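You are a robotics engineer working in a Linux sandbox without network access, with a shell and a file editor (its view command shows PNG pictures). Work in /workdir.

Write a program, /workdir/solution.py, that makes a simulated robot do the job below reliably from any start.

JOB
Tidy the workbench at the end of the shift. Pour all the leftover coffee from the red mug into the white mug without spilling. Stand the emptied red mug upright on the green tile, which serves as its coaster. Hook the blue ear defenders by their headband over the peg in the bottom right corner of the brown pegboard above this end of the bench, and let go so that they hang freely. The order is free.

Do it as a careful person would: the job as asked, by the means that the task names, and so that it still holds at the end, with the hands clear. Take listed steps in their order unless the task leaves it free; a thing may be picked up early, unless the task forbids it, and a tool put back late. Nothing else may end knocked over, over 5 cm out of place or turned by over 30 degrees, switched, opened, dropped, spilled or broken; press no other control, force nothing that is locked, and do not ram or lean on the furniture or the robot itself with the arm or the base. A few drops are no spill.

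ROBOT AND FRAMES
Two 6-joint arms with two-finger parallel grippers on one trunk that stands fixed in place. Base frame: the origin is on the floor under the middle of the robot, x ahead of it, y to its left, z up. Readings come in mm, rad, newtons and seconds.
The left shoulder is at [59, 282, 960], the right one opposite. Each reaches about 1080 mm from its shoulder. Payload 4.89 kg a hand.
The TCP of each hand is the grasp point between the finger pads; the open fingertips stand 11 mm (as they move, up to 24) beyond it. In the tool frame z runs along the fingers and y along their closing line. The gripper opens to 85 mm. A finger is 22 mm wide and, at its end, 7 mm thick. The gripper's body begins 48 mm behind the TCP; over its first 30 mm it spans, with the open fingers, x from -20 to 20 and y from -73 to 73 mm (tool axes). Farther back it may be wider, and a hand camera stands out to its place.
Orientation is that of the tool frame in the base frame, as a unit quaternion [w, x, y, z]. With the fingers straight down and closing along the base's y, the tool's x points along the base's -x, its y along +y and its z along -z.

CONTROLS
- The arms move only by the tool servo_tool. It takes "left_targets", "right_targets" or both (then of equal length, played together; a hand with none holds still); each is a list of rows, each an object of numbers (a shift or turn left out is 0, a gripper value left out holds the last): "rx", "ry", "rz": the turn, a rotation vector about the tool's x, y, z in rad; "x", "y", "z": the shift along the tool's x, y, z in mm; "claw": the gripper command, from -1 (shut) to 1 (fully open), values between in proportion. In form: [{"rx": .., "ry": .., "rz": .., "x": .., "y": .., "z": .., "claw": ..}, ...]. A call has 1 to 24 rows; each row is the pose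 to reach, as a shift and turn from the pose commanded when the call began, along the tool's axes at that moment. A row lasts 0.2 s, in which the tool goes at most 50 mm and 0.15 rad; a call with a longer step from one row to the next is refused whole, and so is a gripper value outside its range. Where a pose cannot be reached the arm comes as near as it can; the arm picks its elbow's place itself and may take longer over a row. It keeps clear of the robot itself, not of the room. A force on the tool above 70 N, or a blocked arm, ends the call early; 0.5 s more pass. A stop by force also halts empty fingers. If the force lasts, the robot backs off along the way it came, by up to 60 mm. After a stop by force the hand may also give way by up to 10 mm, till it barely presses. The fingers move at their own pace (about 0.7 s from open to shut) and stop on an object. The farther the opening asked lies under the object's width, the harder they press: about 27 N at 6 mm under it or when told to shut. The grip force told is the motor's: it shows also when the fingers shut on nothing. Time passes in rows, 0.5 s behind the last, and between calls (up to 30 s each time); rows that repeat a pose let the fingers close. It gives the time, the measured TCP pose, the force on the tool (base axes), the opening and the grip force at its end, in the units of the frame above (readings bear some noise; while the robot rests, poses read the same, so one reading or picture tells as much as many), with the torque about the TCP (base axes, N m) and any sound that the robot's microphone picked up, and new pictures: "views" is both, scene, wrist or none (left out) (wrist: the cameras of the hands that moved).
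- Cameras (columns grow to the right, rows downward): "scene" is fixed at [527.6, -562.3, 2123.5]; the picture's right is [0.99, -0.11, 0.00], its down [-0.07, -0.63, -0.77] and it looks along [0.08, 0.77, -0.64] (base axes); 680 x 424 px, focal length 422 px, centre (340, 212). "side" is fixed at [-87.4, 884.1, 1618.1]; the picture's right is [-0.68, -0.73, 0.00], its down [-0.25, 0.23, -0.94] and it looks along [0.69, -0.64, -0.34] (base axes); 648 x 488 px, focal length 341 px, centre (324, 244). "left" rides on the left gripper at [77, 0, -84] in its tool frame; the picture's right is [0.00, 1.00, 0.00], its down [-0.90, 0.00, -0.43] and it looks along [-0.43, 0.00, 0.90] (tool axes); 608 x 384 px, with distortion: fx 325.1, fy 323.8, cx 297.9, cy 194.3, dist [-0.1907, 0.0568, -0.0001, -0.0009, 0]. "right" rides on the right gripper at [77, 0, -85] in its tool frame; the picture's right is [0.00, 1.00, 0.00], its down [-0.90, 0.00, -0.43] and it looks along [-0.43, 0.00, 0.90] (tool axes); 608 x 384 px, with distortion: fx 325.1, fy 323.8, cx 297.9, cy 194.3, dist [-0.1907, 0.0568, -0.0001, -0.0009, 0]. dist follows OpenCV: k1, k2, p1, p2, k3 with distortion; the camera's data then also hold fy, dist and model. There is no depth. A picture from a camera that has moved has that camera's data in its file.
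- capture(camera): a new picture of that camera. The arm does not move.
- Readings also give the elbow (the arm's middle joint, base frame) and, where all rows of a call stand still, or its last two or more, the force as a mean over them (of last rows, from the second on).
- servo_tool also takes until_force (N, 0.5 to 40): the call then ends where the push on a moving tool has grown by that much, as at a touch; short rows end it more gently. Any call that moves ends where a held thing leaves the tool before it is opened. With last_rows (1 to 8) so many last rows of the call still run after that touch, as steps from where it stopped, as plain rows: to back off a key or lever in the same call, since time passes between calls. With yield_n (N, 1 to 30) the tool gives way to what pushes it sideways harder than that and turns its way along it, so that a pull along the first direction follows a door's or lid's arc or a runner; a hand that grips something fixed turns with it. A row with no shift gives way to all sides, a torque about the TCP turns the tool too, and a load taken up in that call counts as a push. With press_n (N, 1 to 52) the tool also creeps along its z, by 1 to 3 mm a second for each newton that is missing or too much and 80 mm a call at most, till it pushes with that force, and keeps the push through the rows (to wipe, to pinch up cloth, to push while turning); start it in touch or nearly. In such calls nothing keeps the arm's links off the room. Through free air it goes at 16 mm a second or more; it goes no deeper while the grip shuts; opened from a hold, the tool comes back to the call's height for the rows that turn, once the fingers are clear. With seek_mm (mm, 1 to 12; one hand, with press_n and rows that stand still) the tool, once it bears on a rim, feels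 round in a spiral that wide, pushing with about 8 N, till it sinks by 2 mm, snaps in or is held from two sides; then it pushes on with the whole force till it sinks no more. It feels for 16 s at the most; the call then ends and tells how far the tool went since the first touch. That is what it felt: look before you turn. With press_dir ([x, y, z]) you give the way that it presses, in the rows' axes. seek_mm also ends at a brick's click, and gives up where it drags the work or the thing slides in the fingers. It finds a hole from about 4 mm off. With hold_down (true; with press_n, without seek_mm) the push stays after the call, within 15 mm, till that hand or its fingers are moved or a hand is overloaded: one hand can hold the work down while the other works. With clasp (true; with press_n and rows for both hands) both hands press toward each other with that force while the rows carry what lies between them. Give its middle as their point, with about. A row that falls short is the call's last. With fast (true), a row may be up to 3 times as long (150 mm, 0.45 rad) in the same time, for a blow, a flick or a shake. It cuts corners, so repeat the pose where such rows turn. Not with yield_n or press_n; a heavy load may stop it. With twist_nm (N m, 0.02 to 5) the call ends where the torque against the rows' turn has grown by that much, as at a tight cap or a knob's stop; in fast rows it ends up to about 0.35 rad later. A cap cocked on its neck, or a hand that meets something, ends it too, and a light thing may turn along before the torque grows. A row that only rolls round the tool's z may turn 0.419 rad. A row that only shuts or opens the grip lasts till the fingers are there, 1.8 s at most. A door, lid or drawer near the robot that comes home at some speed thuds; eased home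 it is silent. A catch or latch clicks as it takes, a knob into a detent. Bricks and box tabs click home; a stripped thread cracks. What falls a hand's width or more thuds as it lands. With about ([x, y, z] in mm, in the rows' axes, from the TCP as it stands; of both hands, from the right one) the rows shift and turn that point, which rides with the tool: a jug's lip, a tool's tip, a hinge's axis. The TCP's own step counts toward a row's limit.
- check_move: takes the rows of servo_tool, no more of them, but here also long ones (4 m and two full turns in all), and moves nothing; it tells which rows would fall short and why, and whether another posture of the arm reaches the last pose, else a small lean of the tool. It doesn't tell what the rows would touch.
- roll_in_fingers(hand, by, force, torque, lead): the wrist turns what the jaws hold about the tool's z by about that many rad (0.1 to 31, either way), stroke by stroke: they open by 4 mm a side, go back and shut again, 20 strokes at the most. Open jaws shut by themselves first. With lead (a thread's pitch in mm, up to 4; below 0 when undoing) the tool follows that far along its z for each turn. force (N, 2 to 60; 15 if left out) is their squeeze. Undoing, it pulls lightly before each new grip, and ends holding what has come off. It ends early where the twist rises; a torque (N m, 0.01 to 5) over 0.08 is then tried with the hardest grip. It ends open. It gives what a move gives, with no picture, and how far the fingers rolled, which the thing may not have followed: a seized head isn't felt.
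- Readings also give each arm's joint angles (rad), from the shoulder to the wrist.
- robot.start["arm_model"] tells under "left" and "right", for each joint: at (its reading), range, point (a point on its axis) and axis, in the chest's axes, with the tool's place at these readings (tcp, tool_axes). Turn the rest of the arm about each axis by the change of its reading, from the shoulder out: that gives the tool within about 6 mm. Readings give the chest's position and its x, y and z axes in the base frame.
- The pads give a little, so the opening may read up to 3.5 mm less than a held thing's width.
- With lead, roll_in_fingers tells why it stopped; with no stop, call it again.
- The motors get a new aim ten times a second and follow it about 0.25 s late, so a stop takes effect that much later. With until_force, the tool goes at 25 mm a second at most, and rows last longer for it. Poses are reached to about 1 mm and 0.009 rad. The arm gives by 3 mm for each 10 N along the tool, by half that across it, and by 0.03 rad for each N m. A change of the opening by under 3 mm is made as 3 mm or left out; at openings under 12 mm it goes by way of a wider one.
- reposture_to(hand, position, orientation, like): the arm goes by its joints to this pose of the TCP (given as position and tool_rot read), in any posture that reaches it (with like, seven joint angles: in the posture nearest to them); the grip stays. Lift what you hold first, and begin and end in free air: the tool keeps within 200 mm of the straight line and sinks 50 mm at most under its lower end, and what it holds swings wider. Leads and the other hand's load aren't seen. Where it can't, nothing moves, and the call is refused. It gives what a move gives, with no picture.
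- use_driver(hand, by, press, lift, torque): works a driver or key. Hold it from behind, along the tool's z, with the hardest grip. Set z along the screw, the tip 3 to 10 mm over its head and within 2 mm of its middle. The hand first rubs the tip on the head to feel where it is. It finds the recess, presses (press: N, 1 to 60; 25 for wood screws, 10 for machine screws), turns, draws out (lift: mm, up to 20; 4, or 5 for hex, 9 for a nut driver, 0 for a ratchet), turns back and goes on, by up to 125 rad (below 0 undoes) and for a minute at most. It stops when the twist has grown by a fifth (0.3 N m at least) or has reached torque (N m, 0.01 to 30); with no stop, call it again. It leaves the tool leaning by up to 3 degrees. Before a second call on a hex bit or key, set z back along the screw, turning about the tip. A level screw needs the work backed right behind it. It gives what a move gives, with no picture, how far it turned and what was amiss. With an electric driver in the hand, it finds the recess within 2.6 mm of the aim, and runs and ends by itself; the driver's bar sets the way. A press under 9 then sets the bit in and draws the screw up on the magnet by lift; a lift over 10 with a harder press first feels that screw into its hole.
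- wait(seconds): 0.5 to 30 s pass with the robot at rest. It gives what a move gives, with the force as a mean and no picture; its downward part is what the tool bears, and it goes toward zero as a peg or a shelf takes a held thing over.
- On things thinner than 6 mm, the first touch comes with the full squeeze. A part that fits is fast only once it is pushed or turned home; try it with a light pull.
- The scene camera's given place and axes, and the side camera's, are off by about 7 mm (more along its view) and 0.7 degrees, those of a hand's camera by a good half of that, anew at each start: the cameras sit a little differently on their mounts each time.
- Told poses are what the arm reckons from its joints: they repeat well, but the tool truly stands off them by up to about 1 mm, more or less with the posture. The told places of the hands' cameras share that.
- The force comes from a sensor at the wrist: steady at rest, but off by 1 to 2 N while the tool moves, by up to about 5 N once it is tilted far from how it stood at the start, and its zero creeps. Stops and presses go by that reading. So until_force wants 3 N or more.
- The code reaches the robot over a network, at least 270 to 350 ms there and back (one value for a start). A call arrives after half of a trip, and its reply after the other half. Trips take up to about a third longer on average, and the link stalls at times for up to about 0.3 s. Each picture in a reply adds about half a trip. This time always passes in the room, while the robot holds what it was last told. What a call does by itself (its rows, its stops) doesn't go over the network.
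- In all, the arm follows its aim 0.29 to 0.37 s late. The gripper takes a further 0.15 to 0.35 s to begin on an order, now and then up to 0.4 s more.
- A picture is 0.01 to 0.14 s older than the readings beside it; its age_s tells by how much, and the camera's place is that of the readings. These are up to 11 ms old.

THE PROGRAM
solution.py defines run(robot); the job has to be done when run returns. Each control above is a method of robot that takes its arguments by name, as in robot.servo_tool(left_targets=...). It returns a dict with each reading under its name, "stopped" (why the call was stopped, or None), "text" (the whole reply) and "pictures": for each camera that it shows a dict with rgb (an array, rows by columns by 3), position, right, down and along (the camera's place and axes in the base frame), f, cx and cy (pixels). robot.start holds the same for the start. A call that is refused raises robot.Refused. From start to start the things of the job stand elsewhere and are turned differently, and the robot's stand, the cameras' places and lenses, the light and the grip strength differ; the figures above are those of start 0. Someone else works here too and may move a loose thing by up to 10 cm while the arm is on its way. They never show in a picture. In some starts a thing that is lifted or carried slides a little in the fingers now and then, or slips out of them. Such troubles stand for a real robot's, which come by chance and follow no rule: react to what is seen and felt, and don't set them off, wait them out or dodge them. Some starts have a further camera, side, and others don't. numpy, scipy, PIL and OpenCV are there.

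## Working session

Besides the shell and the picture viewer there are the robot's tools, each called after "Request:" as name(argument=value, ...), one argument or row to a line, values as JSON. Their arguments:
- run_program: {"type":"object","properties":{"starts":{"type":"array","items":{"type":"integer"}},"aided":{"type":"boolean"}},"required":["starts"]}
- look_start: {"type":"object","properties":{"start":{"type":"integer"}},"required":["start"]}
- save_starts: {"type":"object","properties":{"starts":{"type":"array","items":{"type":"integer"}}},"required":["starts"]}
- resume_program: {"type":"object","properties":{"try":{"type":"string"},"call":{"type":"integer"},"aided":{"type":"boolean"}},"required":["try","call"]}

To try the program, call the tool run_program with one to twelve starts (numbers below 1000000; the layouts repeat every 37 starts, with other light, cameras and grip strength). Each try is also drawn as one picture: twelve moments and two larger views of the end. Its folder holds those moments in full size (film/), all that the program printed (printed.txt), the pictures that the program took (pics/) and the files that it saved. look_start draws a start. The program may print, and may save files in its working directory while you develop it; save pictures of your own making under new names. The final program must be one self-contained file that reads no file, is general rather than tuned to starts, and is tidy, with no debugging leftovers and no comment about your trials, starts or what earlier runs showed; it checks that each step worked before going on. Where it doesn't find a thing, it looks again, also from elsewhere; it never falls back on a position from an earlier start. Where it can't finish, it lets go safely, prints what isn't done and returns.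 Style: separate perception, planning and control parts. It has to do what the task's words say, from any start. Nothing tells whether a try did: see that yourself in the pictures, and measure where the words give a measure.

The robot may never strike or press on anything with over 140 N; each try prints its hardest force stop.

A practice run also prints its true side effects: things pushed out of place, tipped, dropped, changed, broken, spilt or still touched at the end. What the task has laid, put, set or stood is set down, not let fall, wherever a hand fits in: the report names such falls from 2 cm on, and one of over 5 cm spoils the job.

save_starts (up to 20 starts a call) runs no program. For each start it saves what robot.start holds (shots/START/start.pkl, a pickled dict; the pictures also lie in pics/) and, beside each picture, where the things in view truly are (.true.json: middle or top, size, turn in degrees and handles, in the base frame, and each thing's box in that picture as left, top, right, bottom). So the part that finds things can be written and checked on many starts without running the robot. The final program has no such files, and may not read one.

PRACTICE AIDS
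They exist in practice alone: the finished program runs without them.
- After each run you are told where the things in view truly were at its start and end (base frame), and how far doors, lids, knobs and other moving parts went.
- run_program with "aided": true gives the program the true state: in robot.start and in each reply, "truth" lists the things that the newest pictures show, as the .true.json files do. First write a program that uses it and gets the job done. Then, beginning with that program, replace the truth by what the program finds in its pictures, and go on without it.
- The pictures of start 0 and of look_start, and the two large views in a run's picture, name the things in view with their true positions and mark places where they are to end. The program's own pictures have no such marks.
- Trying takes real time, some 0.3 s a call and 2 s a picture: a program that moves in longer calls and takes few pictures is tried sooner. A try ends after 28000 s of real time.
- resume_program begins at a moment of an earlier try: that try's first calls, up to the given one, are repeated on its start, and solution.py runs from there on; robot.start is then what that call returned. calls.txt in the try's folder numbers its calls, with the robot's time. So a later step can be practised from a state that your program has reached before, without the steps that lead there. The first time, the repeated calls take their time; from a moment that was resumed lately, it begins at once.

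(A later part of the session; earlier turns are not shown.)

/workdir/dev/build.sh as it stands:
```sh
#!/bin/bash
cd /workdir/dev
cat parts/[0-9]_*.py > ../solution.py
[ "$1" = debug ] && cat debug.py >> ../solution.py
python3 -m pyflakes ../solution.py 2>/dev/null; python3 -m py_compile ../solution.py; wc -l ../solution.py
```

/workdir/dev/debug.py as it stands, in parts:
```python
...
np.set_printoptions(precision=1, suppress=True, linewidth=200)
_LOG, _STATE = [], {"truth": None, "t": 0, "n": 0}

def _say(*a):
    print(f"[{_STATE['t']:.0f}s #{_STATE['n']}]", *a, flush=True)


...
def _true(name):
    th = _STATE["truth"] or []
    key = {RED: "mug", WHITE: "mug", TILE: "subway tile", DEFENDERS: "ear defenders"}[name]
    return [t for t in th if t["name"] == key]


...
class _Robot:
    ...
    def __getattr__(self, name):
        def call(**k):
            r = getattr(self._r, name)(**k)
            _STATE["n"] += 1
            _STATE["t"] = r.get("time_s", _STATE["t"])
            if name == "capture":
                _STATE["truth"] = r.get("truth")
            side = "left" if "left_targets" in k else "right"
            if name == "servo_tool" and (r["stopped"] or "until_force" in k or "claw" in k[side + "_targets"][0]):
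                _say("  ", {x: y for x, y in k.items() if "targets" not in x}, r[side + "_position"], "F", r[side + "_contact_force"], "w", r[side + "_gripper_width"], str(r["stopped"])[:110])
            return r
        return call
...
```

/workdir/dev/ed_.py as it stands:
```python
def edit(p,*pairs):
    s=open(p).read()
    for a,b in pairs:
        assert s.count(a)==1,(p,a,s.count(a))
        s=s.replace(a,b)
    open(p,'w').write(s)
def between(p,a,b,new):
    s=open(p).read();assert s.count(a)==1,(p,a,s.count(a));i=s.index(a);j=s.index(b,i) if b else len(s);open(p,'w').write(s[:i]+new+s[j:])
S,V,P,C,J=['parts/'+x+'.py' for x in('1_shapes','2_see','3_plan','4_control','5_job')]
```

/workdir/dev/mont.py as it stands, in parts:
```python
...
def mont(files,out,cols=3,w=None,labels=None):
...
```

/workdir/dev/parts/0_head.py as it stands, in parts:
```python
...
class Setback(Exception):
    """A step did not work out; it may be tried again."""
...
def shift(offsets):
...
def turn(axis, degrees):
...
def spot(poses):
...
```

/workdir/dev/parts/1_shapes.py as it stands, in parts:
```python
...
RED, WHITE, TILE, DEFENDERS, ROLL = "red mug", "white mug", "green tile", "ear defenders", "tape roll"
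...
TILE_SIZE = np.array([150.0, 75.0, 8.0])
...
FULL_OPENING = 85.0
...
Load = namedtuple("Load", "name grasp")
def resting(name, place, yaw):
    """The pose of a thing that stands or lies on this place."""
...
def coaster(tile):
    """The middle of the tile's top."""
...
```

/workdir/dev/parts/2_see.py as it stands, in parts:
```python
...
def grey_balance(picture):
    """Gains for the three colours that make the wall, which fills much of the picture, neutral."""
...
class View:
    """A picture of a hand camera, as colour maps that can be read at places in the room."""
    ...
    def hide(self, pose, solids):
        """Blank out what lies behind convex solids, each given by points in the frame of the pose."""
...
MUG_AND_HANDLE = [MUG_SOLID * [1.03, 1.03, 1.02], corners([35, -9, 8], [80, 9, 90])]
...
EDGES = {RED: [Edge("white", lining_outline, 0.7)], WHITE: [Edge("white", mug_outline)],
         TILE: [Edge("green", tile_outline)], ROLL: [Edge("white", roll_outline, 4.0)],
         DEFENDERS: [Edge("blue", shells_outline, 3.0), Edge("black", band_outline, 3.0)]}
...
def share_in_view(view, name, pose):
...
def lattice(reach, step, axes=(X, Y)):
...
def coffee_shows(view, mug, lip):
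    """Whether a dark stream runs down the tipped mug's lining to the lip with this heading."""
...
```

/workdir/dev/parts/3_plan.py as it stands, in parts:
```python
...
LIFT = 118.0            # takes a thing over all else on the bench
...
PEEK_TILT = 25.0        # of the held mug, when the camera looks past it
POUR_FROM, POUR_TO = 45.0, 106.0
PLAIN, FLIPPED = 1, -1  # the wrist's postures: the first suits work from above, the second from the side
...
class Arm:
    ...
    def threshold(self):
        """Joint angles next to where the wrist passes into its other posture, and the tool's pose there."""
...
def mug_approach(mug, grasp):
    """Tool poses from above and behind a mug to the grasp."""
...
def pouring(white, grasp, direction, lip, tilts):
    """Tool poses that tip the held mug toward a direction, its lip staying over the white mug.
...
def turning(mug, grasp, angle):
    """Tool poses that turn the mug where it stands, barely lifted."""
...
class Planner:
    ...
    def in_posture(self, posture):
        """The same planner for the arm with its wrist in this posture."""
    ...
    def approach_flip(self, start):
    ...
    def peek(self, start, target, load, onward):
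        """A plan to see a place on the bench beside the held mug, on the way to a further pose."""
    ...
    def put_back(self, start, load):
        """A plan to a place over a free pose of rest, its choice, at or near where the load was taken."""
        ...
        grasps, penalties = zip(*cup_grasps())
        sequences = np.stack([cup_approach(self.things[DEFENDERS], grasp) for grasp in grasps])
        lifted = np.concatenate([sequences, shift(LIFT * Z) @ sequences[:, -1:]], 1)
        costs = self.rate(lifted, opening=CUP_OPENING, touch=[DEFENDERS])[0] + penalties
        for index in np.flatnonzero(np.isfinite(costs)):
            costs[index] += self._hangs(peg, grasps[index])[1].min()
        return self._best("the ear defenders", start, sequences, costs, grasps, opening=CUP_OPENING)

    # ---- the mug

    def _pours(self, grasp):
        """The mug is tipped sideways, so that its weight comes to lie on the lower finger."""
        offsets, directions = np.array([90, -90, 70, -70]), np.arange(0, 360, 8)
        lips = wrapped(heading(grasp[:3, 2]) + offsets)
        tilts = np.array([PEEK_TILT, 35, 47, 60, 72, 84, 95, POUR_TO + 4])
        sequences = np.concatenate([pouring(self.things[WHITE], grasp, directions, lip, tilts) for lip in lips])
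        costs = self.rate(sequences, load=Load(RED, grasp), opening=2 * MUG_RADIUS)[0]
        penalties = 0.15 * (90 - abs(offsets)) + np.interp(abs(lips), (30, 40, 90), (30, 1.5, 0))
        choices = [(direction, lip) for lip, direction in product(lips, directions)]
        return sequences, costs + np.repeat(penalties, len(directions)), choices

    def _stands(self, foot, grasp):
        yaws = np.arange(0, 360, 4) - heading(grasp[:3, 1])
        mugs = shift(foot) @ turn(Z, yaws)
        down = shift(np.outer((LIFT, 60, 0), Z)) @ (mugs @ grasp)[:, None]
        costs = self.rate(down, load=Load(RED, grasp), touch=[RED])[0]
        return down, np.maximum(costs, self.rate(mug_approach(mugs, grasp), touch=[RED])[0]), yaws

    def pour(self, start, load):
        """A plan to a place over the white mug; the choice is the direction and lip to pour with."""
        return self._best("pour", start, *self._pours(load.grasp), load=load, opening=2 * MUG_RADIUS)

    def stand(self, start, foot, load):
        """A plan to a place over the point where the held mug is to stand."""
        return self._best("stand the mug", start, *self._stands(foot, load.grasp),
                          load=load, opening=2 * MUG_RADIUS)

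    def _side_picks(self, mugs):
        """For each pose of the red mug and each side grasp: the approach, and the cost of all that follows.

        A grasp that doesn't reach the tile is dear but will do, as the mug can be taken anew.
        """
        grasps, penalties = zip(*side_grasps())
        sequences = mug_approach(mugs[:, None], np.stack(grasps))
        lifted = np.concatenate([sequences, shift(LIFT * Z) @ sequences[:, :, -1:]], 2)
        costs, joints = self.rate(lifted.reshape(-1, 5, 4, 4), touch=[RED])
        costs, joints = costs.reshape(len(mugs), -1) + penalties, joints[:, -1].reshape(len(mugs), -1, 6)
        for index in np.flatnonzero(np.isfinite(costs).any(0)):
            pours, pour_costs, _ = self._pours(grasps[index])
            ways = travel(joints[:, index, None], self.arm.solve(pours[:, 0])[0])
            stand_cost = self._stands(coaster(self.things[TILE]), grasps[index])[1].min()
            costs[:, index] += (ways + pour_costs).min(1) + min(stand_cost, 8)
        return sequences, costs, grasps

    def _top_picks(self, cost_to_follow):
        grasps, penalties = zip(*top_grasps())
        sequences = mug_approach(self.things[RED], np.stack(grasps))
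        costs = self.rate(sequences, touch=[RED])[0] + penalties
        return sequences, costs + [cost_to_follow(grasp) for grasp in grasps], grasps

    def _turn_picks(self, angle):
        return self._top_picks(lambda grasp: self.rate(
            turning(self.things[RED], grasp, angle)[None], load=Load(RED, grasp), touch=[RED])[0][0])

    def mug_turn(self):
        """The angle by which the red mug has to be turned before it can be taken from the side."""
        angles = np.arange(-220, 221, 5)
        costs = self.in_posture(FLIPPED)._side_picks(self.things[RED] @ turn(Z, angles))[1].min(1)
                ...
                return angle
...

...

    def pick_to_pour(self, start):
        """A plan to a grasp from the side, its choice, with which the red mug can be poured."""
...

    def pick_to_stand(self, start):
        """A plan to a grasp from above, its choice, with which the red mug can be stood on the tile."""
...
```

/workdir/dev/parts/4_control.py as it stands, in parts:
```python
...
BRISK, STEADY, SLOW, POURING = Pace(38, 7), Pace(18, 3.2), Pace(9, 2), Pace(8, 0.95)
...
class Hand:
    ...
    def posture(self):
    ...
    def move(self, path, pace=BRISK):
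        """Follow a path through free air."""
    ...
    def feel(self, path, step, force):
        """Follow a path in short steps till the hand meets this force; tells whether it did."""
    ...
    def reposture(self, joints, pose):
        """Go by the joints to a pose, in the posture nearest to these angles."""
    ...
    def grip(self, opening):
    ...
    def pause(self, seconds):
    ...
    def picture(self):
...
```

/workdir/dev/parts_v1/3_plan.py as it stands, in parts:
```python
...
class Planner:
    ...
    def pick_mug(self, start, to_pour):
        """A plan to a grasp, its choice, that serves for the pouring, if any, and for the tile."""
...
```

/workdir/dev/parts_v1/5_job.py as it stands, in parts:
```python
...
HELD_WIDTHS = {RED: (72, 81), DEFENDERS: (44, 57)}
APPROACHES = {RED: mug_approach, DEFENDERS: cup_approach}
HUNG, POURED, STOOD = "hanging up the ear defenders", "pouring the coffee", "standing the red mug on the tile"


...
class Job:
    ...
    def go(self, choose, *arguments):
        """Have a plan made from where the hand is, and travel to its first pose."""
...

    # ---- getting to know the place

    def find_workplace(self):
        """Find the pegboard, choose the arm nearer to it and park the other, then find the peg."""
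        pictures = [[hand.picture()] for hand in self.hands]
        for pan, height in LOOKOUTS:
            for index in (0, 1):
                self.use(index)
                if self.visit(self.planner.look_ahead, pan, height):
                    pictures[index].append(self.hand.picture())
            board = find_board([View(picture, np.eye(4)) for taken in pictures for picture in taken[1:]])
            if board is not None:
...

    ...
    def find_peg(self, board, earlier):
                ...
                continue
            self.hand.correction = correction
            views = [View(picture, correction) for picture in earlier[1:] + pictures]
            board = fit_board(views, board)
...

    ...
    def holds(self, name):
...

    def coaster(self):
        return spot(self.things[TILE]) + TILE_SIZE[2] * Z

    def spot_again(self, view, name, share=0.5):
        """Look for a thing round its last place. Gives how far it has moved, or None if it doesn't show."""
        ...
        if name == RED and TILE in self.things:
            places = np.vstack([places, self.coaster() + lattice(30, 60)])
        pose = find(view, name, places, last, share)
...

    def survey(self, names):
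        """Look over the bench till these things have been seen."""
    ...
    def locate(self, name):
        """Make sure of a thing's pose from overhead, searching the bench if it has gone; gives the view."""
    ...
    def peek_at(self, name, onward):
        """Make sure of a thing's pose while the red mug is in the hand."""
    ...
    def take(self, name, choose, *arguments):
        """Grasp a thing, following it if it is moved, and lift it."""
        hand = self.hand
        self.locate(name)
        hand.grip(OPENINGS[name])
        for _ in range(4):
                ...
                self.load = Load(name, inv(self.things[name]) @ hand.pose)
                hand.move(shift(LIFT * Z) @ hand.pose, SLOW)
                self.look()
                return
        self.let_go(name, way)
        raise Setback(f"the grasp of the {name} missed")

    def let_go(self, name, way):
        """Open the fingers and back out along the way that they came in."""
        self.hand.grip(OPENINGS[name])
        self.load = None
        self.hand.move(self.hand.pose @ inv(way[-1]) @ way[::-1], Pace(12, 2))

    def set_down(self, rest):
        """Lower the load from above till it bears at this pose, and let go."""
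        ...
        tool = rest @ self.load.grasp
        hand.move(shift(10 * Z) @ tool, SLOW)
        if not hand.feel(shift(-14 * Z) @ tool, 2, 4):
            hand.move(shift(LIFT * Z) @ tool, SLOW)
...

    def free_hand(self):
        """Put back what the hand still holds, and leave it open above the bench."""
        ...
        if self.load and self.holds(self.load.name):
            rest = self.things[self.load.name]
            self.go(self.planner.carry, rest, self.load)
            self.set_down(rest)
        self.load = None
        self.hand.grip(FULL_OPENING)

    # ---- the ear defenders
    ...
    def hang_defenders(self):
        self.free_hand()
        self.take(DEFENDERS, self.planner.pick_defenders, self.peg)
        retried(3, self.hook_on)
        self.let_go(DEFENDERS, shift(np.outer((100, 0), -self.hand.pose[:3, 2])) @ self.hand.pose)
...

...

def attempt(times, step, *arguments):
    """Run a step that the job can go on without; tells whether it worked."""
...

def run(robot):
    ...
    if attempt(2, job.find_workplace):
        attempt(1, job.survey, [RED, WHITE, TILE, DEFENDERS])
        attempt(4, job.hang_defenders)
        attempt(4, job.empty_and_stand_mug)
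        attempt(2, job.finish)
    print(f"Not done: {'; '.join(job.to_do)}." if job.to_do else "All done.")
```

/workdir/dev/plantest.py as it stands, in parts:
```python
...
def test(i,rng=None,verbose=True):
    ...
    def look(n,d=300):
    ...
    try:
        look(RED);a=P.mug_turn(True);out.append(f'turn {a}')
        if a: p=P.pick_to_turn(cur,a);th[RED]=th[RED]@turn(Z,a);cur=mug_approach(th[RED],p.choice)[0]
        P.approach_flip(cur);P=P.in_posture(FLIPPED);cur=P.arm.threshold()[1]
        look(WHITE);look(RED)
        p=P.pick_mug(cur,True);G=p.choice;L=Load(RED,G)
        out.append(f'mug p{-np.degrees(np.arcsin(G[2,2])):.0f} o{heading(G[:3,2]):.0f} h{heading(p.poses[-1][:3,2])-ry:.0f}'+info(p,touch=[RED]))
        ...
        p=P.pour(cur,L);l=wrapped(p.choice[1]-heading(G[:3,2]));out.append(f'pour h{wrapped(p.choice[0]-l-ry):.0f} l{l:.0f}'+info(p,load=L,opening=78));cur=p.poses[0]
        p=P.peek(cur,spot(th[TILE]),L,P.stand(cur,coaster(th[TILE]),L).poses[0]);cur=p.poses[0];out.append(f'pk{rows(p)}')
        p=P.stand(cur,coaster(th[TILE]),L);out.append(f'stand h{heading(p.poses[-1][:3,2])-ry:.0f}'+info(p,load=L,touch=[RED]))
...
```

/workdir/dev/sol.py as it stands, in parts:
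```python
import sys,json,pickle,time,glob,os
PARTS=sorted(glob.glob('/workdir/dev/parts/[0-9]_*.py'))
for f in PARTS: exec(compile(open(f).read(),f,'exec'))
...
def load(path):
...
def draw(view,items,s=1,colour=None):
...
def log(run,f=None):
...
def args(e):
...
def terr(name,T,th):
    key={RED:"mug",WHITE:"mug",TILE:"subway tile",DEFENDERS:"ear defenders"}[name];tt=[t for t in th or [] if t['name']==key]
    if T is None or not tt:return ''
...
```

```bash
cd /workdir/dev; cat > /tmp/e.py <<'EOF'
import sys; sys.path.insert(0,'/workdir/dev')
from ed_ import *
edit(J,
('APPROACHES = {RED: mug_approach, DEFENDERS: cup_approach}\n','APPROACHES = {RED: mug_approach, DEFENDERS: cup_approach}\nHIGHEST_GRASP = 66.0    # on the mug, for the fingers to stay clear of the coffee\n'),
('''        pictures = [[hand.picture()] for hand in self.hands]
''','''        pictures = [[hand.picture()] for hand in self.hands]
        for planner in self.planners:
            planner.room = None
'''),
('View(picture, np.eye(4)) for taken','View(picture) for taken'),
('            self.hand.correction = correction\n','            self.hand.correction, self.hand.gains = correction, grey_balance(pictures[0])\n'),
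('''    def coaster(self):
        return spot(self.things[TILE]) + TILE_SIZE[2] * Z

''',''),
('self.coaster() + lattice(30, 60)','coaster(self.things[TILE]) + lattice(30, 60)'),
('''    # ---- getting to know the place
''','''    def set_posture(self, posture):
        """Pass the wrist of the empty hand into this posture."""
        if self.hand.posture != posture:
            self.go(self.planner.approach_flip)
            self.hand.reposture(*self.planner.in_posture(posture).arm.threshold())
            self.planner = self.planner.in_posture(self.hand.posture)
        if self.hand.posture != posture:
            raise Setback("the wrist did not change its posture")

    # ---- getting to know the place
'''),
('''        """Grasp a thing, following it if it is moved, and lift it."""
        hand = self.hand
        self.locate(name)
''','''        """Grasp a thing that was just located, following it if it is moved."""
        hand = self.hand
'''),
('''                hand.move(shift(LIFT * Z) @ hand.pose, SLOW)
                self.look()
                return
        self.let_go(name, way)
        raise Setback(f"the grasp of the {name} missed")
''','''                return
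        self.let_go(name, way)
        raise Setback(f"the grasp of the {name} missed")

    def lift(self):
        self.hand.move(shift(LIFT * Z) @ self.hand.pose, SLOW)
        self.look()
'''),
('''        hand.move(shift(10 * Z) @ tool, SLOW)
        if not hand.feel(shift(-14 * Z) @ tool, 2, 4):''','''        hand.move(shift(18 * Z) @ tool, SLOW)
        if not hand.feel(shift(-14 * Z) @ tool, 2.5, 4):'''),
('''            rest = self.things[self.load.name]
            self.go(self.planner.carry, rest, self.load)
            self.set_down(rest)
        self.load = None
        self.hand.grip(FULL_OPENING)
''','''            self.set_down(self.go(self.planner.put_back, self.load).choice)
        self.load = None
        if self.hand.opening < FULL_OPENING - 2:
            self.hand.grip(FULL_OPENING)
'''),
('''        self.take(DEFENDERS, self.planner.pick_defenders, self.peg)
''','''        self.locate(DEFENDERS)
        self.take(DEFENDERS, self.planner.pick_defenders, self.peg)
        self.lift()
'''),
)
between(J,'    # ---- the mug\n','def attempt(','''    # ---- the mug

    def turn_mug(self):
        """Turn the red mug where it stands, if its handle is in the way of a grasp from the side."""
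        angle = self.planner.mug_turn()
        if angle == 0:
            return
        self.take(RED, self.planner.pick_to_turn, angle)
        self.hand.move(turning(self.things[RED], self.load.grasp, angle), STEADY)
        self.hand.feel(shift(-8 * Z) @ self.hand.pose, 2, 4)
        self.things[RED] = self.things[RED] @ turn(Z, angle)
        self.let_go(RED, mug_approach(self.things[RED], self.load.grasp))

    def check_aim(self):
        """With the mug half tipped, see that the white mug still stands under its lip."""
        view, aimed_at = self.look(), self.things[WHITE]
        if self.spot_again(view, WHITE) is None and share_in_view(view, WHITE, aimed_at) > 0.65:
            raise Setback("the white mug is no longer under the lip")
        if norm(spot(self.things[WHITE]) - spot(aimed_at)) > 20:
            raise Setback("the white mug has been moved")

    def drain(self, lip):
        """Hold the mug tipped till no more coffee shows in it."""
        for _ in range(4):
            self.hand.pause(2)
            view, tool = self.hand.view()
            if not coffee_shows(view, tool @ inv(self.load.grasp), lip):
                return
        raise Setback("coffee still shows in the red mug")

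    def pour(self):
        """Tip the red mug over the white one in stages, minding how it lies in the fingers, and right it."""
        self.peek_at(WHITE, self.planner.pour(self.hand.pose, self.load).poses[0])
        if self.load.grasp[2, 3] > HIGHEST_GRASP:
            raise Setback("the red mug has slid too far down in the fingers")
        direction, lip = self.go(self.planner.pour, self.load).choice
        tilt, white = PEEK_TILT, self.things[WHITE]

        def tip(goal, pace):
            nonlocal tilt
            self.hand.move(pouring(white, self.load.grasp, direction, lip, np.linspace(tilt, goal, 20)), pace)
            tilt = goal

        self.look()
        try:
            tip(POUR_FROM, STEADY)
            self.check_aim()
            white = self.things[WHITE]
            for stage in np.linspace(POUR_FROM, POUR_TO, 5)[1:]:
                tip(stage, POURING)
                self.look()
            self.drain(lip)
        finally:
            if self.holds(RED):
                tip(PEEK_TILT, STEADY)
        self.to_do.remove(POURED)

    def stand_mug(self):
        """Stand the held mug in the middle of the tile, and see that it stands there."""
        self.peek_at(TILE, self.planner.stand(self.hand.pose, coaster(self.things[TILE]), self.load).poses[0])
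        foot = coaster(self.things[TILE])
        self.set_down(resting(RED, foot, self.go(self.planner.stand, foot, self.load).choice))
        view = self.locate(RED)
        view.hide(self.things[RED], MUG_AND_HANDLE)
        if self.spot_again(view, TILE, 0.3) is None:
            del self.things[TILE]
            raise Setback("the tile doesn't show under the red mug")
        if norm(spot(self.things[RED]) - coaster(self.things[TILE])) > 15:
            raise Setback("the red mug doesn't stand in the middle of the tile")
        self.to_do.remove(STOOD)

    def empty_and_stand_mug(self):
        self.free_hand()
        self.set_posture(PLAIN)
        if TILE not in self.things:
            self.survey([TILE])
        self.locate(WHITE)
        self.locate(RED)
        if POURED in self.to_do:
            self.turn_mug()
            self.set_posture(FLIPPED)
            self.locate(RED)
            self.take(RED, self.planner.pick_to_pour)
            self.lift()
            self.pour()
        else:
            self.take(RED, self.planner.pick_to_stand)
            self.lift()
        self.stand_mug()


''')
edit(J,('[RED, WHITE, TILE, DEFENDERS])','[RED, WHITE, TILE, DEFENDERS, ROLL])'),('attempt(2, job.finish)','attempt(2, job.free_hand)'))
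edit('debug.py',
('''    print(f"[{_STATE['t']:.0f}s #{_STATE['n']}]", *a, flush=True)''','''    print(f"[{_STATE['t']:.0f}s #{_STATE['n']}]", *a, file=_TRACE, flush=True)'''),
('_LOG, _STATE =','_TRACE = open("trace.txt", "w")\n_print = print\n\n\ndef print(*a, **k):\n    _print(*a, **k)\n    if "file" not in k:\n        _say("PRINT", *a)\n\n\n_LOG, _STATE ='),
('DEFENDERS: "ear defenders"}[name]','DEFENDERS: "ear defenders"}.get(name)'),
('''            side = "left" if "left_targets" in k else "right"
''','''            side = "left" if "left_targets" in k else "right"
            if name == "reposture_to":
                _say("   reposture", k, r[k["hand"] + "_position"], r[k["hand"] + "_joint angles"], r["stopped"])
'''))
edit('sol.py',('DEFENDERS:"ear defenders"}[name]','DEFENDERS:"ear defenders"}.get(name)'))
edit('plantest.py',('P.mug_turn(True)','P.mug_turn()'),('look(RED);a=','look(WHITE);look(RED);a='),('look(WHITE);look(RED)\n        p=P.pick_mug(cur,True)','look(RED)\n        p=P.pick_to_pour(cur)'),
('''        p=P.peek(cur,spot(th[TILE]),L,P.stand(cur,coaster(th[TILE]),L).poses[0]);cur''','''        try:P.stand(cur,coaster(th[TILE]),L)
        except NoWay:
            p=P.put_back(cur,L);th[RED]=p.choice;cur=mug_approach(th[RED],G)[0];P.approach_flip(cur);P=P.in_posture(PLAIN);cur=P.arm.threshold()[1];look(RED)
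            p=P.pick_to_stand(cur);G=p.choice;L=Load(RED,G);cur=shift(LIFT*Z)@p.poses[-1];out.append('REGRASP')
        p=P.peek(cur,spot(th[TILE]),L,P.stand(cur,coaster(th[TILE]),L).poses[0]);cur'''))
EOF
python3 /tmp/e.py && ./build.sh debug && export OMP_NUM_THREADS=1 && (timeout 560 python3 plantest.py all 0 > /tmp/p0.txt 2>&1 & timeout 560 python3 plantest.py all 1 > /tmp/p1.txt 2>&1; wait; sort -n /tmp/p0.txt /tmp/p1.txt)
```

```text
1759 ../solution.py
0  L0 L0 turn 0 L12 mug p20 o50 h-55[s0.18 g6 r16] pk16 pour h-10 l90[s0.48 g12 r5] pk16 stand h-30[s0.64 g14 r11] L24 5s
1  L0 L0 turn 100 L12 mug p20 o0 h-55[s0.34 g6 r16] pk16 pour h-10 l90[s0.41 g11 r5] pk12 stand h-30[s0.66 g14 r11] L24 6s
2  L0 L0 turn -140 L12 mug p20 o18 h-22[s0.34 g6 r12] pk12 pour h22 l90[s0.34 g10 r6] pk13 stand h2[s0.67 g14 r11] L12 7s
3  L0 L0 turn -165 L12 mug p20 o0 h-48[s0.41 g6 r15] pk9 pour h-26 l90[s0.25 g12 r5] pk15 stand h-30[s0.65 g14 r11] L24 5s
4  L0 L0 turn 0 L12 mug p20 o18 h-42[s0.38 g6 r14] pk10 pour h-18 l90[s0.35 g11 r5] pk16 stand h-26[s0.69 g14 r11] L24 6s
5  L0 L0 turn -115 L12 mug p20 o0 h50[s0.20 g6 r13] pk9 pour h23 l-90[s0.43 g11 r6] pk12 stand h7[s0.43 g11 r12] L12 6s
6  L0 L0 turn 160 L12 mug p20 o0 h-33[s0.35 g6 r16] pk13 pour h-14 l-90[s0.65 g12 r5] pk4 stand h-22[s0.61 g14 r15] L24 5s
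7  L0 L0 turn -80 L12 mug p20 o0 h-12[s0.20 g21 r12] pk10 pour h2 l-90[s0.32 g12 r6] pk16 stand h6[s0.58 g14 r11] L12 6s
8  L0 L0 turn 0 L12 mug p20 o18 h50[s0.19 g6 r12] pk11 pour h35 l90[s0.39 g12 r6] pk15 stand h11[s0.54 g7 r11] L12 5s
9  L0 L0 turn -165 L12 mug p20 o-18 h-1[s0.21 g20 r12] pk13 pour h2 l-90[s0.59 g12 r6] pk4 stand h-22[s0.69 g14 r11] L24 5s
10  L0 L0 turn -115 L12 mug p20 o0 h-34[s0.51 g6 r13] pk10 pour h-2 l90[s0.56 g12 r6] pk14 stand h-22[s0.71 g14 r11] L24 6s
11  L0 L0 turn 0 L12 mug p20 o0 h-9[s0.50 g6 r12] pk15 pour h18 l-90[s0.43 g12 r6] pk13 stand h-22[s0.38 g14 r15] L36 6s
12  L0 L0 turn 0 L12 mug p20 o-50 h-11[s0.32 g13 r12] pk12 pour h10 l-90[s0.35 g11 r6] pk18 stand h-14[s0.68 g14 r11] L12 6s
13  L0 L0 turn 0 L12 mug p20 o50 h-63[s0.18 g6 r14] pk18 pour h-10 l90[s0.50 g12 r5] pk16 stand h-34[s0.66 g14 r11] L24 5s
14  L0 L0 turn -100 L12 mug p20 o0 h-34[s0.43 g6 r13] pk10 pour h-2 l90[s0.55 g11 r6] pk13 stand h-18[s0.70 g14 r11] L24 7s
15  L0 L0 turn 75 L12 mug p20 o0 h-56[s0.28 g6 r13] pk16 pour h-10 l90[s0.43 g11 r5] pk14 stand h-42[s0.59 g14 r11] L12 8s
16  L0 L0 turn 100 L12 mug p20 o0 h-56[s0.26 g6 r17] pk16 pour h-10 l90[s0.49 g11 r5] pk13 stand h-30[s0.66 g14 r11] L24 6s
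17  L0 L0 turn 115 L12 mug p20 o0 h-49[s0.30 g6 r15] pk18 pour h-14 l-90[s0.66 g12 r5] pk6 stand h-26[s0.58 g14 r15] L24 6s
18  L0 L0 turn 90 L12 mug p20 o0 h-60[s0.22 g6 r13] pk12 pour h-26 l90[s0.18 g12 r5] pk15 stand h-26[s0.56 g14 r15] L24 6s
19  L0 L0 turn 140 L12 mug p20 o0 h40[s0.16 g6 r12] pk17 pour h39 l-90[s0.67 g12 r5] pk21 stand h19[s0.44 g14 r11] L12 5s
20  L0 L0 turn 135 L12 mug p20 o35 h-13[s0.42 g6 r12] pk18 pour h-10 l90[s0.68 g11 r5] pk24 stand h6[s0.54 g14 r16] L12 5s
21  L0 L0 turn -55 L12 mug p20 o0 h-31[s0.37 g21 r12] pk14 pour h6 l90[s0.18 g10 r6] pk11 stand h-10[s0.67 g14 r11] L12 7s
22  L0 L0 turn -105 L12 mug p20 o0 h-30[s0.29 g21 r12] pk14 pour h6 l90[s0.64 g12 r5] pk12 stand h-18[s0.71 g14 r11] L24 6s
23  L0 L0 turn 90 L12 mug p20 o0 h-19[s0.25 g21 r12] pk17 pour h-6 l-90[s0.65 g11 r6] pk4 stand h-26[s0.70 g14 r11] L24 6s
24  L0 L0 turn 120 L12 mug p20 o0 h-23[s0.29 g6 r12] pk10 pour h6 l90[s0.38 g12 r5] pk13 stand h-22[s0.70 g14 r12] L24 8s
25  L0 L0 turn 170 L12 mug p20 o0 h-4[s0.63 g6 r13] pk7 pour h6 l90[s0.61 g11 r5] pk13 stand h-18[s0.66 g14 r11] L24 6s
26  L0 L0 turn -95 L12 mug p20 o0 h-8[s0.49 g6 r12] pk11 pour h14 l90[s0.67 g12 r5] pk14 stand h-18[s0.72 g14 r11] L24 5s
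27  L0 L0 turn 0 L12 mug p20 o18 h-50[s0.33 g6 r15] pk12 pour h-18 l90[s0.43 g12 r5] pk7 stand h-26[s0.69 g14 r11] L24 6s
28  L0 L0 turn 140 L12 mug p20 o0 h-23[s0.19 g6 r12] pk8 pour h-10 l90[s0.38 g12 r5] pk12 stand h-34[s0.65 g14 r11] L24 8s
29  L0 L0 turn 85 L12 mug p20 o18 h52[s0.25 g6 r13] pk10 pour h43 l90[s0.48 g11 r6] pk17 stand h23[s0.41 g14 r11] L12 5s
30  L0 L0 turn -115 L12 mug p20 o0 h-21[s0.37 g14 r13] pk12 pour h22 l90[s0.55 g10 r6] pk16 stand h-6[s0.61 g14 r11] L12 8s
31  L0 L0 turn 0 L12 mug p20 o-50 h-17[s0.52 g6 r14] pk15 pour h10 l-90[s0.37 g12 r6] pk4 stand h-18[s0.67 g14 r11] L12 6s
32  L0 L0 turn 0 L12 mug p20 o50 h-72[s0.07 g6 r17] pk18 pour h-18 l90[s0.35 g12 r5] pk13 stand h-38[s0.62 g14 r11] L12 6s
33  L0 L0 turn 0 L12 mug p20 o0 h4[s0.49 g6 r14] pk8 pour h-2 l90[s0.65 g12 r5] pk10 stand h-18[s0.71 g14 r11] L24 5s
34  L0 L0 turn -105 L12 mug p20 o0 h-18[s0.35 g16 r12] pk14 pour h-6 l-90[s0.57 g12 r6] pk10 stand h-38[s0.42 g13 r15] L24 5s
35  L0 L0 turn 80 L12 mug p20 o0 h-52[s0.24 g6 r16] pk12 pour h-18 l90[s0.35 g11 r5] pk13 stand h-34[s0.59 g14 r11] L12 6s
36  L0 L0 turn 0 L12 mug p20 o35 h-57[s0.06 g6 r22] pk11 pour h-26 l90[s0.22 g11 r5] pk7 stand h-30[s0.66 g14 r11] L24 5s
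```

Request:
run_program(
  starts=[0,5],
  aided=true,
)

```text
start 0: the program ran to its end; ended at 228 s after 89 calls; force stops 0; side effects: spilled 55 ml or g; mug white was pushed out of place; something was spilt; picture: runs/018_start0/film.png
truly, at the start (base frame, mm): mug middle [601.0, 136.0, 907.0], turned -105.0 degrees; mug middle [758.0, 300.0, 907.0], turned 0.0 degrees; subway tile middle [881.0, 111.0, 864.0], turned 106.0 degrees; ear defenders middle [412.0, 444.0, 901.0], turned 164.0 degrees; bottom right south pegboard hook top [995.0, 382.0, 1602.0], turned -90.0 degrees; dust mask middle [691.0, -413.0, 1228.0], turned -94.0 degrees; safety goggles middle [884.0, -447.0, 1233.0], turned -84.0 degrees; dust mask middle [737.0, -189.0, 862.0], turned -80.0 degrees
truly, at the end (base frame, mm): mug middle [885.0, 91.0, 915.0], turned -81.0 degrees; mug middle [758.0, 326.0, 907.0], turned 81.0 degrees; subway tile middle [881.0, 111.0, 864.0], turned 106.0 degrees; ear defenders middle [981.0, 384.0, 1518.0], turned -93.0 degrees; bottom right south pegboard hook top [995.0, 382.0, 1602.0], turned -90.0 degrees; edge banding roll middle [920.0, 300.0, 871.0], turned -90.0 degrees; dust mask middle [691.0, -413.0, 1228.0], turned -94.0 degrees; dust mask middle [737.0, -189.0, 862.0], turned -80.0 degrees; edge iron plug middle [962.0, 550.0, 1030.0], turned -90.0 degrees
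truly, parts that move: edge iron switch slides from 0 (shut) to 12 (open) mm: 0 at the start, 0 to 0 on the way, 0 at the end
All done.

start 5: the program ran to its end; ended at 263 s after 106 calls; force stops 0; side effects: none; picture: runs/018_start5/film.png
truly, at the start (base frame, mm): mug middle [360.0, -184.0, 907.0], turned 120.0 degrees; mug middle [560.0, -358.0, 907.0], turned -63.0 degrees; subway tile middle [480.0, -439.0, 864.0], turned -45.0 degrees; ear defenders middle [545.0, -37.0, 901.0], turned -8.0 degrees; bottom right south pegboard hook top [938.0, -469.0, 1602.0], turned -135.0 degrees; edge banding roll middle [699.0, -432.0, 871.0], turned -135.0 degrees
truly, at the end (base frame, mm): mug middle [492.0, -456.0, 915.0], turned -39.0 degrees; mug middle [560.0, -358.0, 907.0], turned -63.0 degrees; subway tile middle [480.0, -439.0, 864.0], turned -45.0 degrees; ear defenders middle [930.0, -458.0, 1518.0], turned -134.0 degrees; bottom right south pegboard hook top [938.0, -469.0, 1602.0], turned -135.0 degrees; dust mask middle [352.0, -691.0, 862.0], turned -125.0 degrees; edge banding roll middle [699.0, -432.0, 871.0], turned -135.0 degrees
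All done.
```

```bash
cd /workdir/runs; cut -c1-230 018_start0/trace.txt | sed -n '/pick_to_/,$p'; ls 018_start0 018_start0/pics
```

```text
[131s #52] go left pick_to_pour [572.4 201.9 997.5] at [-2.4 -2.9 49.4] z [0.6, 0.72, -0.34] plan 0.5s
[135s #54] find red mug [606.7 151.9 860. ] yaw -105 1.00 ERR [ 1.  -2.   0.5] yaw 0 tilt 0 0.1s
[138s #56] find red mug [606.7 152.1 860. ] yaw -105 1.00 ERR [ 0.9 -1.8  0.5] yaw 0 tilt 0 0.1s
[142s #57]    {'until_force': 5} [605.2, 154.8, 909.4] F [0.5, 0.9, 3.3] w 85.1 None
[144s #58]    {} [604.9, 154.9, 909.5] F [1.0, 0.4, 3.0] w 76.5 None
[149s #60] find_held None 0.0s
[149s #60] go left peek [ 631.3  194.2 1033.3] at [ 631.3  194.2 1033.3] z [0.9, -0.3, -0.31] plan 0.2s
[156s #62] find_held None 0.0s
[156s #62] find white mug [741.1 300.1 860. ] yaw 0 0.88 ERR [1.6 0.1 0.5] yaw 0 tilt 0 0.1s
[156s #62] go left pour [ 726.6  237.3 1035. ] (np.int64(80), np.float64(140.16745036587372)) plan 0.4s
[160s #64] find_held None 0.0s
[164s #66] find_held None 0.0s
[164s #66] find white mug None  0.1s
[170s #68] find_held None 0.0s
[175s #70] find_held None 0.0s
[181s #72] find_held None 0.1s
[187s #74] find_held None 0.0s
[190s #76] coffee_shows False 0.0s
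[200s #78] go left peek [ 832.8  307.1 1033.8] at [ 832.8  307.1 1033.8] z [0.89, -0.34, -0.31] plan 0.3s
[206s #80] find_held None 0.1s
[206s #80] find green tile [881.6 108.8 860. ] yaw 106 0.98 ERR [ 0.6 -2.2  0. ] yaw -0 tilt 0 0.3s
[206s #80] go left stand [ 878.7  110.6 1035.5] 279.95628597972177 plan 0.4s
[214s #83] find_held None 0.0s
[219s #85]    {'until_force': 4} [879.8, 111.0, 943.9] F [0.3, 2.0, 0.3] w 77.1 stopped in row 3 (left hand): the force on the tool changed by as much as was asked; the commanded pose now li
[220s #86]    {} [878.7, 111.2, 945.0] F [0.4, 1.9, 2.7] w 85.1 None
[224s #87] go left look_down [ 769.3  149.6 1079.8] at [ 769.3  149.6 1079.8] z [0.65, -0.24, -0.73] plan 0.2s
[227s #89] find red mug [883.6 107.9 868. ] yaw -81 1.00 ERR [ 1.5 -1.4  0.5] yaw 0 tilt 0 0.1s
[227s #89] find green tile [882.6 110.  860. ] yaw 106 0.89 ERR [ 1.6 -1.   0. ] yaw -0 tilt 0 0.3s
[227s #89] PRINT All done.
[227s #89] end
018_start0:
calls.txt
film
film.png
log.pkl
pics
printed.txt
solution.py
trace.txt

018_start0/pics:
000_left.json
000_left.png
000_right.json
000_right.png
000_scene.json
000_scene.png
000_side.json
000_side.png
001_left.json
001_left.png
002_right.json
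002_right.png
004_left.json
004_left.png
007_right.json
007_right.png
011_left.json
011_left.png
014_left.json
014_left.png
017_left.json
017_left.png
020_left.json
020_left.png
023_left.json
023_left.png
027_left.json
027_left.png
029_left.json
029_left.png
035_left.json
035_left.png
041_left.json
041_left.png
043_left.json
043_left.png
047_left.json
047_left.png
051_left.json
051_left.png
055_left.json
055_left.png
061_left.json
061_left.png
063_left.json
063_left.png
069_left.json
069_left.png
072_left.json
072_left.png
075_left.json
075_left.png
080_left.json
080_left.png
082_left.json
082_left.png
085_left.json
085_left.png
087_left.json
087_left.png
090_left.json
090_left.png
092_left.json
092_left.png
095_left.json
095_left.png
097_left.json
097_left.png
099_left.json
099_left.png
105_left.json
105_left.png
108_left.json
108_left.png
115_left.json
115_left.png
```

View /workdir/runs/018_start0/film.png

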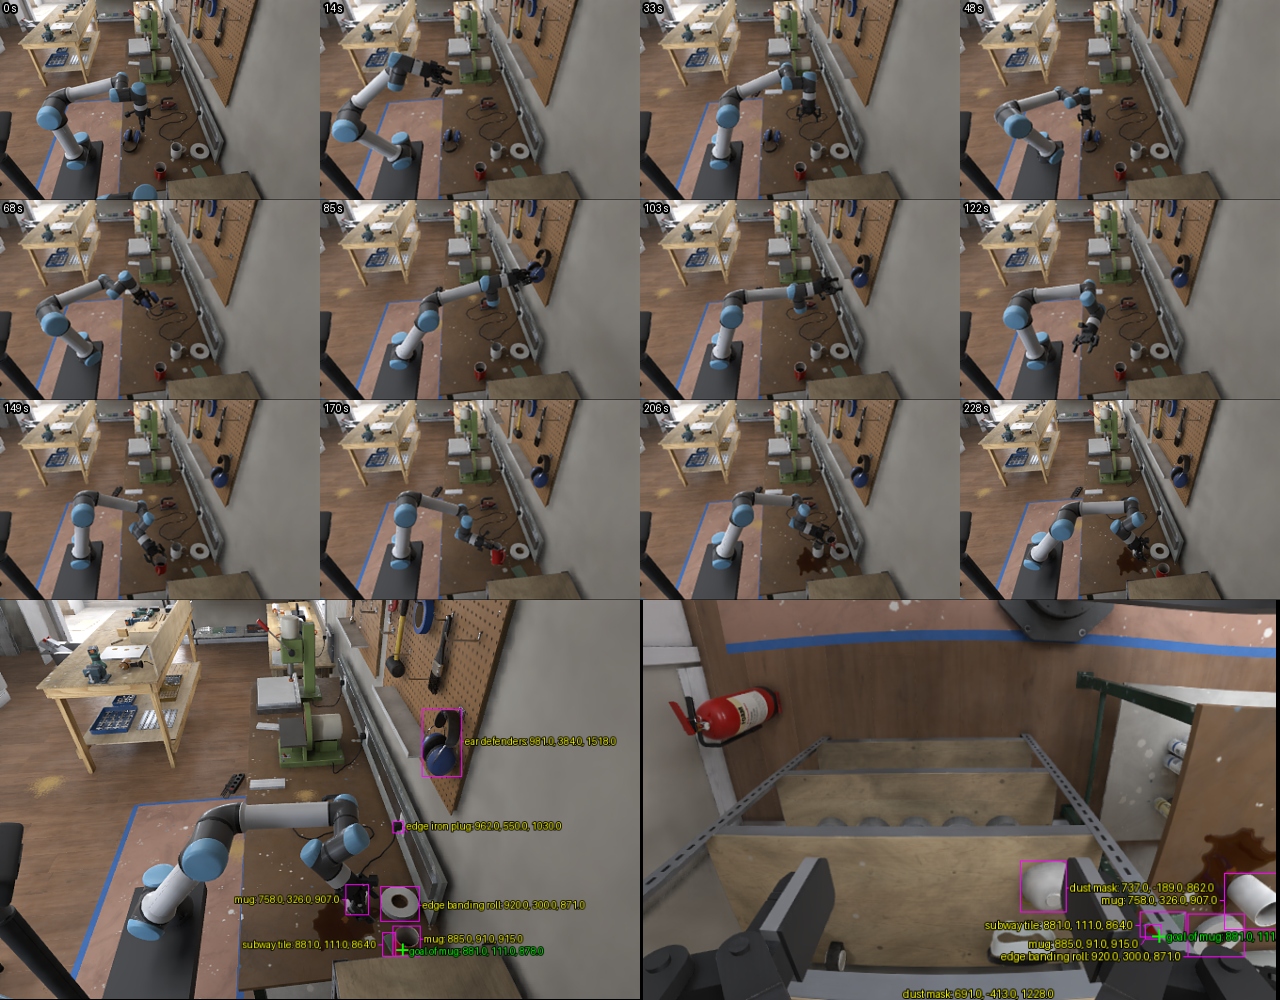

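```bash
cd /workdir/dev; cat > sh2.py <<'EOF'
from sol import *
# sh2.py run_dir n,n,n : draws expected and found held pose
d='/workdir/runs/'+sys.argv[1];ns=[int(x) for x in sys.argv[2].split(',')];colour=sys.argv[3] if len(sys.argv)>3 else None
ims=[];lab=[]
for e in log(d,'find_held'):
    if e['n'] not in ns:continue
    v,tool,load=args(e);T=e['result'] if e['result'] is not None else tool@inv(load.grasp)
    ims.append(draw(v,[(EDGES[load.name],T)],1,colour));lab.append(f"{e['n']} {'found' if e['result'] is not None else 'expected'}")
    print(e['n'],terr(load.name,T,e['truth']))
mont(ims,'/tmp/m.png',2 if len(ims)<5 else 3,labels=lab)
EOF
python3 sh2.py 018_start0 60,62,64,66,68,70,72,74,83; cut -c1-230 ../runs/018_start5/trace.txt | sed -n '/pick_to_/,$p'
```

```text
60 ERR [-1.1  2.2 43.8] yaw 1 dtilt -1
62 ERR [ 1.3 17.9 39.9] yaw 1 dtilt -0
64 ERR [ 1.6 17.8 39. ] yaw 1 dtilt 0
66 ERR [ 2.9 30.6 30.9] yaw 1 dtilt -0
68 ERR [ 5.8 41.3 26.4] yaw 1 dtilt 1
70 ERR [ 6.4 46.5 13.8] yaw 0 dtilt 2
72 ERR [ 5.8 44.3  1.8] yaw -0 dtilt 1
74 ERR [  5.5  43.  -10.9] yaw -1 dtilt 1
83 ERR [-2.4 -0.3 44.1] yaw 1 dtilt -3
[125s #53] go right pick_to_turn [ 367.2 -199.7 1028. ] at [ 0.  0. 63.] z [0.0, 0.0, -1.0] plan 0.2s
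[129s #55] find red mug [ 368.4 -199.6  860. ] yaw 120 0.93 ERR [-0.9  0.4  0.5] yaw 0 tilt 0 0.1s
[131s #57] find red mug [ 368.3 -199.4  860. ] yaw 120 0.91 ERR [-1.   0.6  0.5] yaw 0 tilt 0 0.2s
[136s #58]    {'until_force': 5} [368.6, -199.6, 922.6] F [-1.0, 0.2, -0.2] w 85.2 None
[138s #59]    {} [368.9, -199.1, 924.6] F [-0.1, 2.6, 5.9] w 77.2 None
[151s #62]    {'until_force': 4} [368.7, -200.1, 925.3] F [-1.0, 0.1, -0.2] w 76.8 stopped in row 5 (right hand): the force on the tool changed by as much as was asked; the commanded pose now l
[152s #63]    {} [368.7, -200.1, 925.3] F [-0.5, 0.2, 0.2] w 85.2 None
[156s #64] go right approach_flip [ 399.6  -63.2 1285.2] at [ 399.6  -63.2 1285.2] z [-0.36, 0.92, -0.14] plan 0.2s
[163s #66]    reposture {'hand': 'right', 'position': [575.2884642259196, -63.20323945130184, 1353.4733934261967], 'orientation': [-0.3119826354485403, 0.4706250715165179, 0.45602375379387633, 0.687910759629763], 'like': [0.0, 0.0
[163s #66] go right look_down [ 289.7 -228.  1101.2] at [ 289.7 -228.  1101.2] z [0.49, 0.18, -0.85] plan 0.2s
[167s #68] find red mug [ 369.1 -203.1  860. ] yaw 6 1.00 ERR [ 1.5 -2.2  0.5] yaw 1 tilt 0 0.1s
[169s #69]    {} [289.6, -228.5, 1102.8] F [-1.5, -0.1, 0.4] w 85.2 None
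[169s #69] go right pick_to_pour [ 308.7 -209.5  997.5] at [-3.8  0.  49.4] z [0.94, 0.0, -0.34] plan 0.5s
[173s #71] find red mug [ 367.9 -202.   860. ] yaw 6 1.00 ERR [ 0.3 -1.1  0.5] yaw 1 tilt 0 0.1s
[175s #73] find red mug [ 368.  -201.3  860. ] yaw 6 1.00 ERR [ 0.4 -0.4  0.5] yaw 1 tilt 0 0.2s
[180s #74]    {'until_force': 5} [363.9, -201.4, 909.4] F [-2.7, 0.1, 0.0] w 85.2 None
[182s #75]    {} [363.8, -201.2, 909.6] F [-2.9, -0.2, 0.2] w 76.4 None
[187s #77] find_held red mug 1.00 d [ 1.7 -1.3 -0.5] rot [-0.  0.  0.] ERR [-0.6  0.1  1.7] yaw 1 tilt 0 0.0s
[187s #77] go right peek [ 414.8 -401.9 1033.5] at [ 414.8 -401.9 1033.5] z [0.74, -0.6, -0.31] plan 0.2s
[193s #79] find_held red mug 0.92 d [ 0.1  0.  -0.1] rot [ 0.  0. -0.] ERR [0.2 1.4 1.3] yaw 0 tilt 25 0.0s
[193s #79] find white mug [ 551.7 -343.3  860. ] yaw -63 0.90 ERR [ 0.1 -1.7  0.5] yaw 0 tilt 0 0.2s
[193s #79] go right pour [ 527.3 -404.8 1032.9] (np.int64(72), np.float64(89.53823564892099)) plan 0.5s
[197s #81] find_held red mug 0.91 d [-0.1  0.   0. ] rot [0. 0. 0.] ERR [-0.3  1.   0.9] yaw 1 tilt 25 0.0s
[200s #83] find_held red mug 0.91 d [ 0.1 -0.  -0.1] rot [0. 0. 0.] ERR [-0.4  1.6  0.7] yaw 0 tilt 45 0.0s
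[200s #83] find white mug None  0.1s
[206s #85] find_held red mug 0.89 d [0.1 0.  0. ] rot [ 0. -0.  0.] ERR [0.3 1.7 0.6] yaw 0 tilt 60 0.0s
[212s #87] find_held red mug 0.94 d [-0.1  0.   0.1] rot [ 0.  0. -0.] ERR [ 0.3  1.4 -0.2] yaw -0 tilt 75 0.1s
[218s #89] find_held red mug 0.86 d [-0.1  0.   0. ] rot [-0.  0.  0.] ERR [-0.1  1.2 -0.9] yaw -0 tilt 91 0.0s
[224s #91] find_held red mug 0.79 d [-0.  -0.   0.1] rot [ 0. -0. -0.] ERR [ 0.2  0.5 -1.2] yaw -0 tilt 106 0.0s
[227s #93] coffee_shows False 0.0s
[236s #95] go right peek [ 374.4 -266.9 1033.1] at [ 374.4 -266.9 1033.1] z [0.95, -0.02, -0.31] plan 0.2s
[241s #97] find_held red mug 0.98 d [ 0.2  0.  -0.1] rot [-0. -0.  0.] ERR [-1. -1.  1.] yaw 1 tilt 25 0.0s
[241s #97] find green tile [ 478.3 -443.9  860. ] yaw 135 0.98 ERR [-1.7 -4.9  0. ] yaw -0 tilt 0 0.2s
[241s #97] go right stand [ 474.5 -441.8 1033.7] 322.3469956101029 plan 0.3s
[249s #100] find_held red mug 0.87 d [ 0.1 -0.1 -0.1] rot [ 0. -0. -0.] ERR [-0.1  0.3  1.5] yaw 1 tilt 0 0.0s
[254s #102]    {'until_force': 4} [474.5, -442.0, 917.6] F [-2.2, 0.6, -0.5] w 76.4 stopped in row 9 (right hand): the force on the tool changed by as much as was asked; the commanded pose now l
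[256s #103]    {} [474.5, -442.0, 917.6] F [-1.8, 0.5, -0.5] w 85.2 None
[260s #104] go right look_down [ 399.8 -415.3 1101.2] at [ 399.8 -415.3 1101.2] z [0.49, -0.18, -0.85] plan 0.2s
[263s #106] find red mug [ 477.6 -447.7  868. ] yaw -39 1.00 ERR [ 0.  -3.4  0.5] yaw -0 tilt 0 0.1s
[263s #106] find green tile [ 479.4 -443.2  860. ] yaw 135 0.67 ERR [-0.6 -4.2  0. ] yaw 0 tilt 0 0.2s
[263s #106] PRINT All done.
[263s #106] end
```

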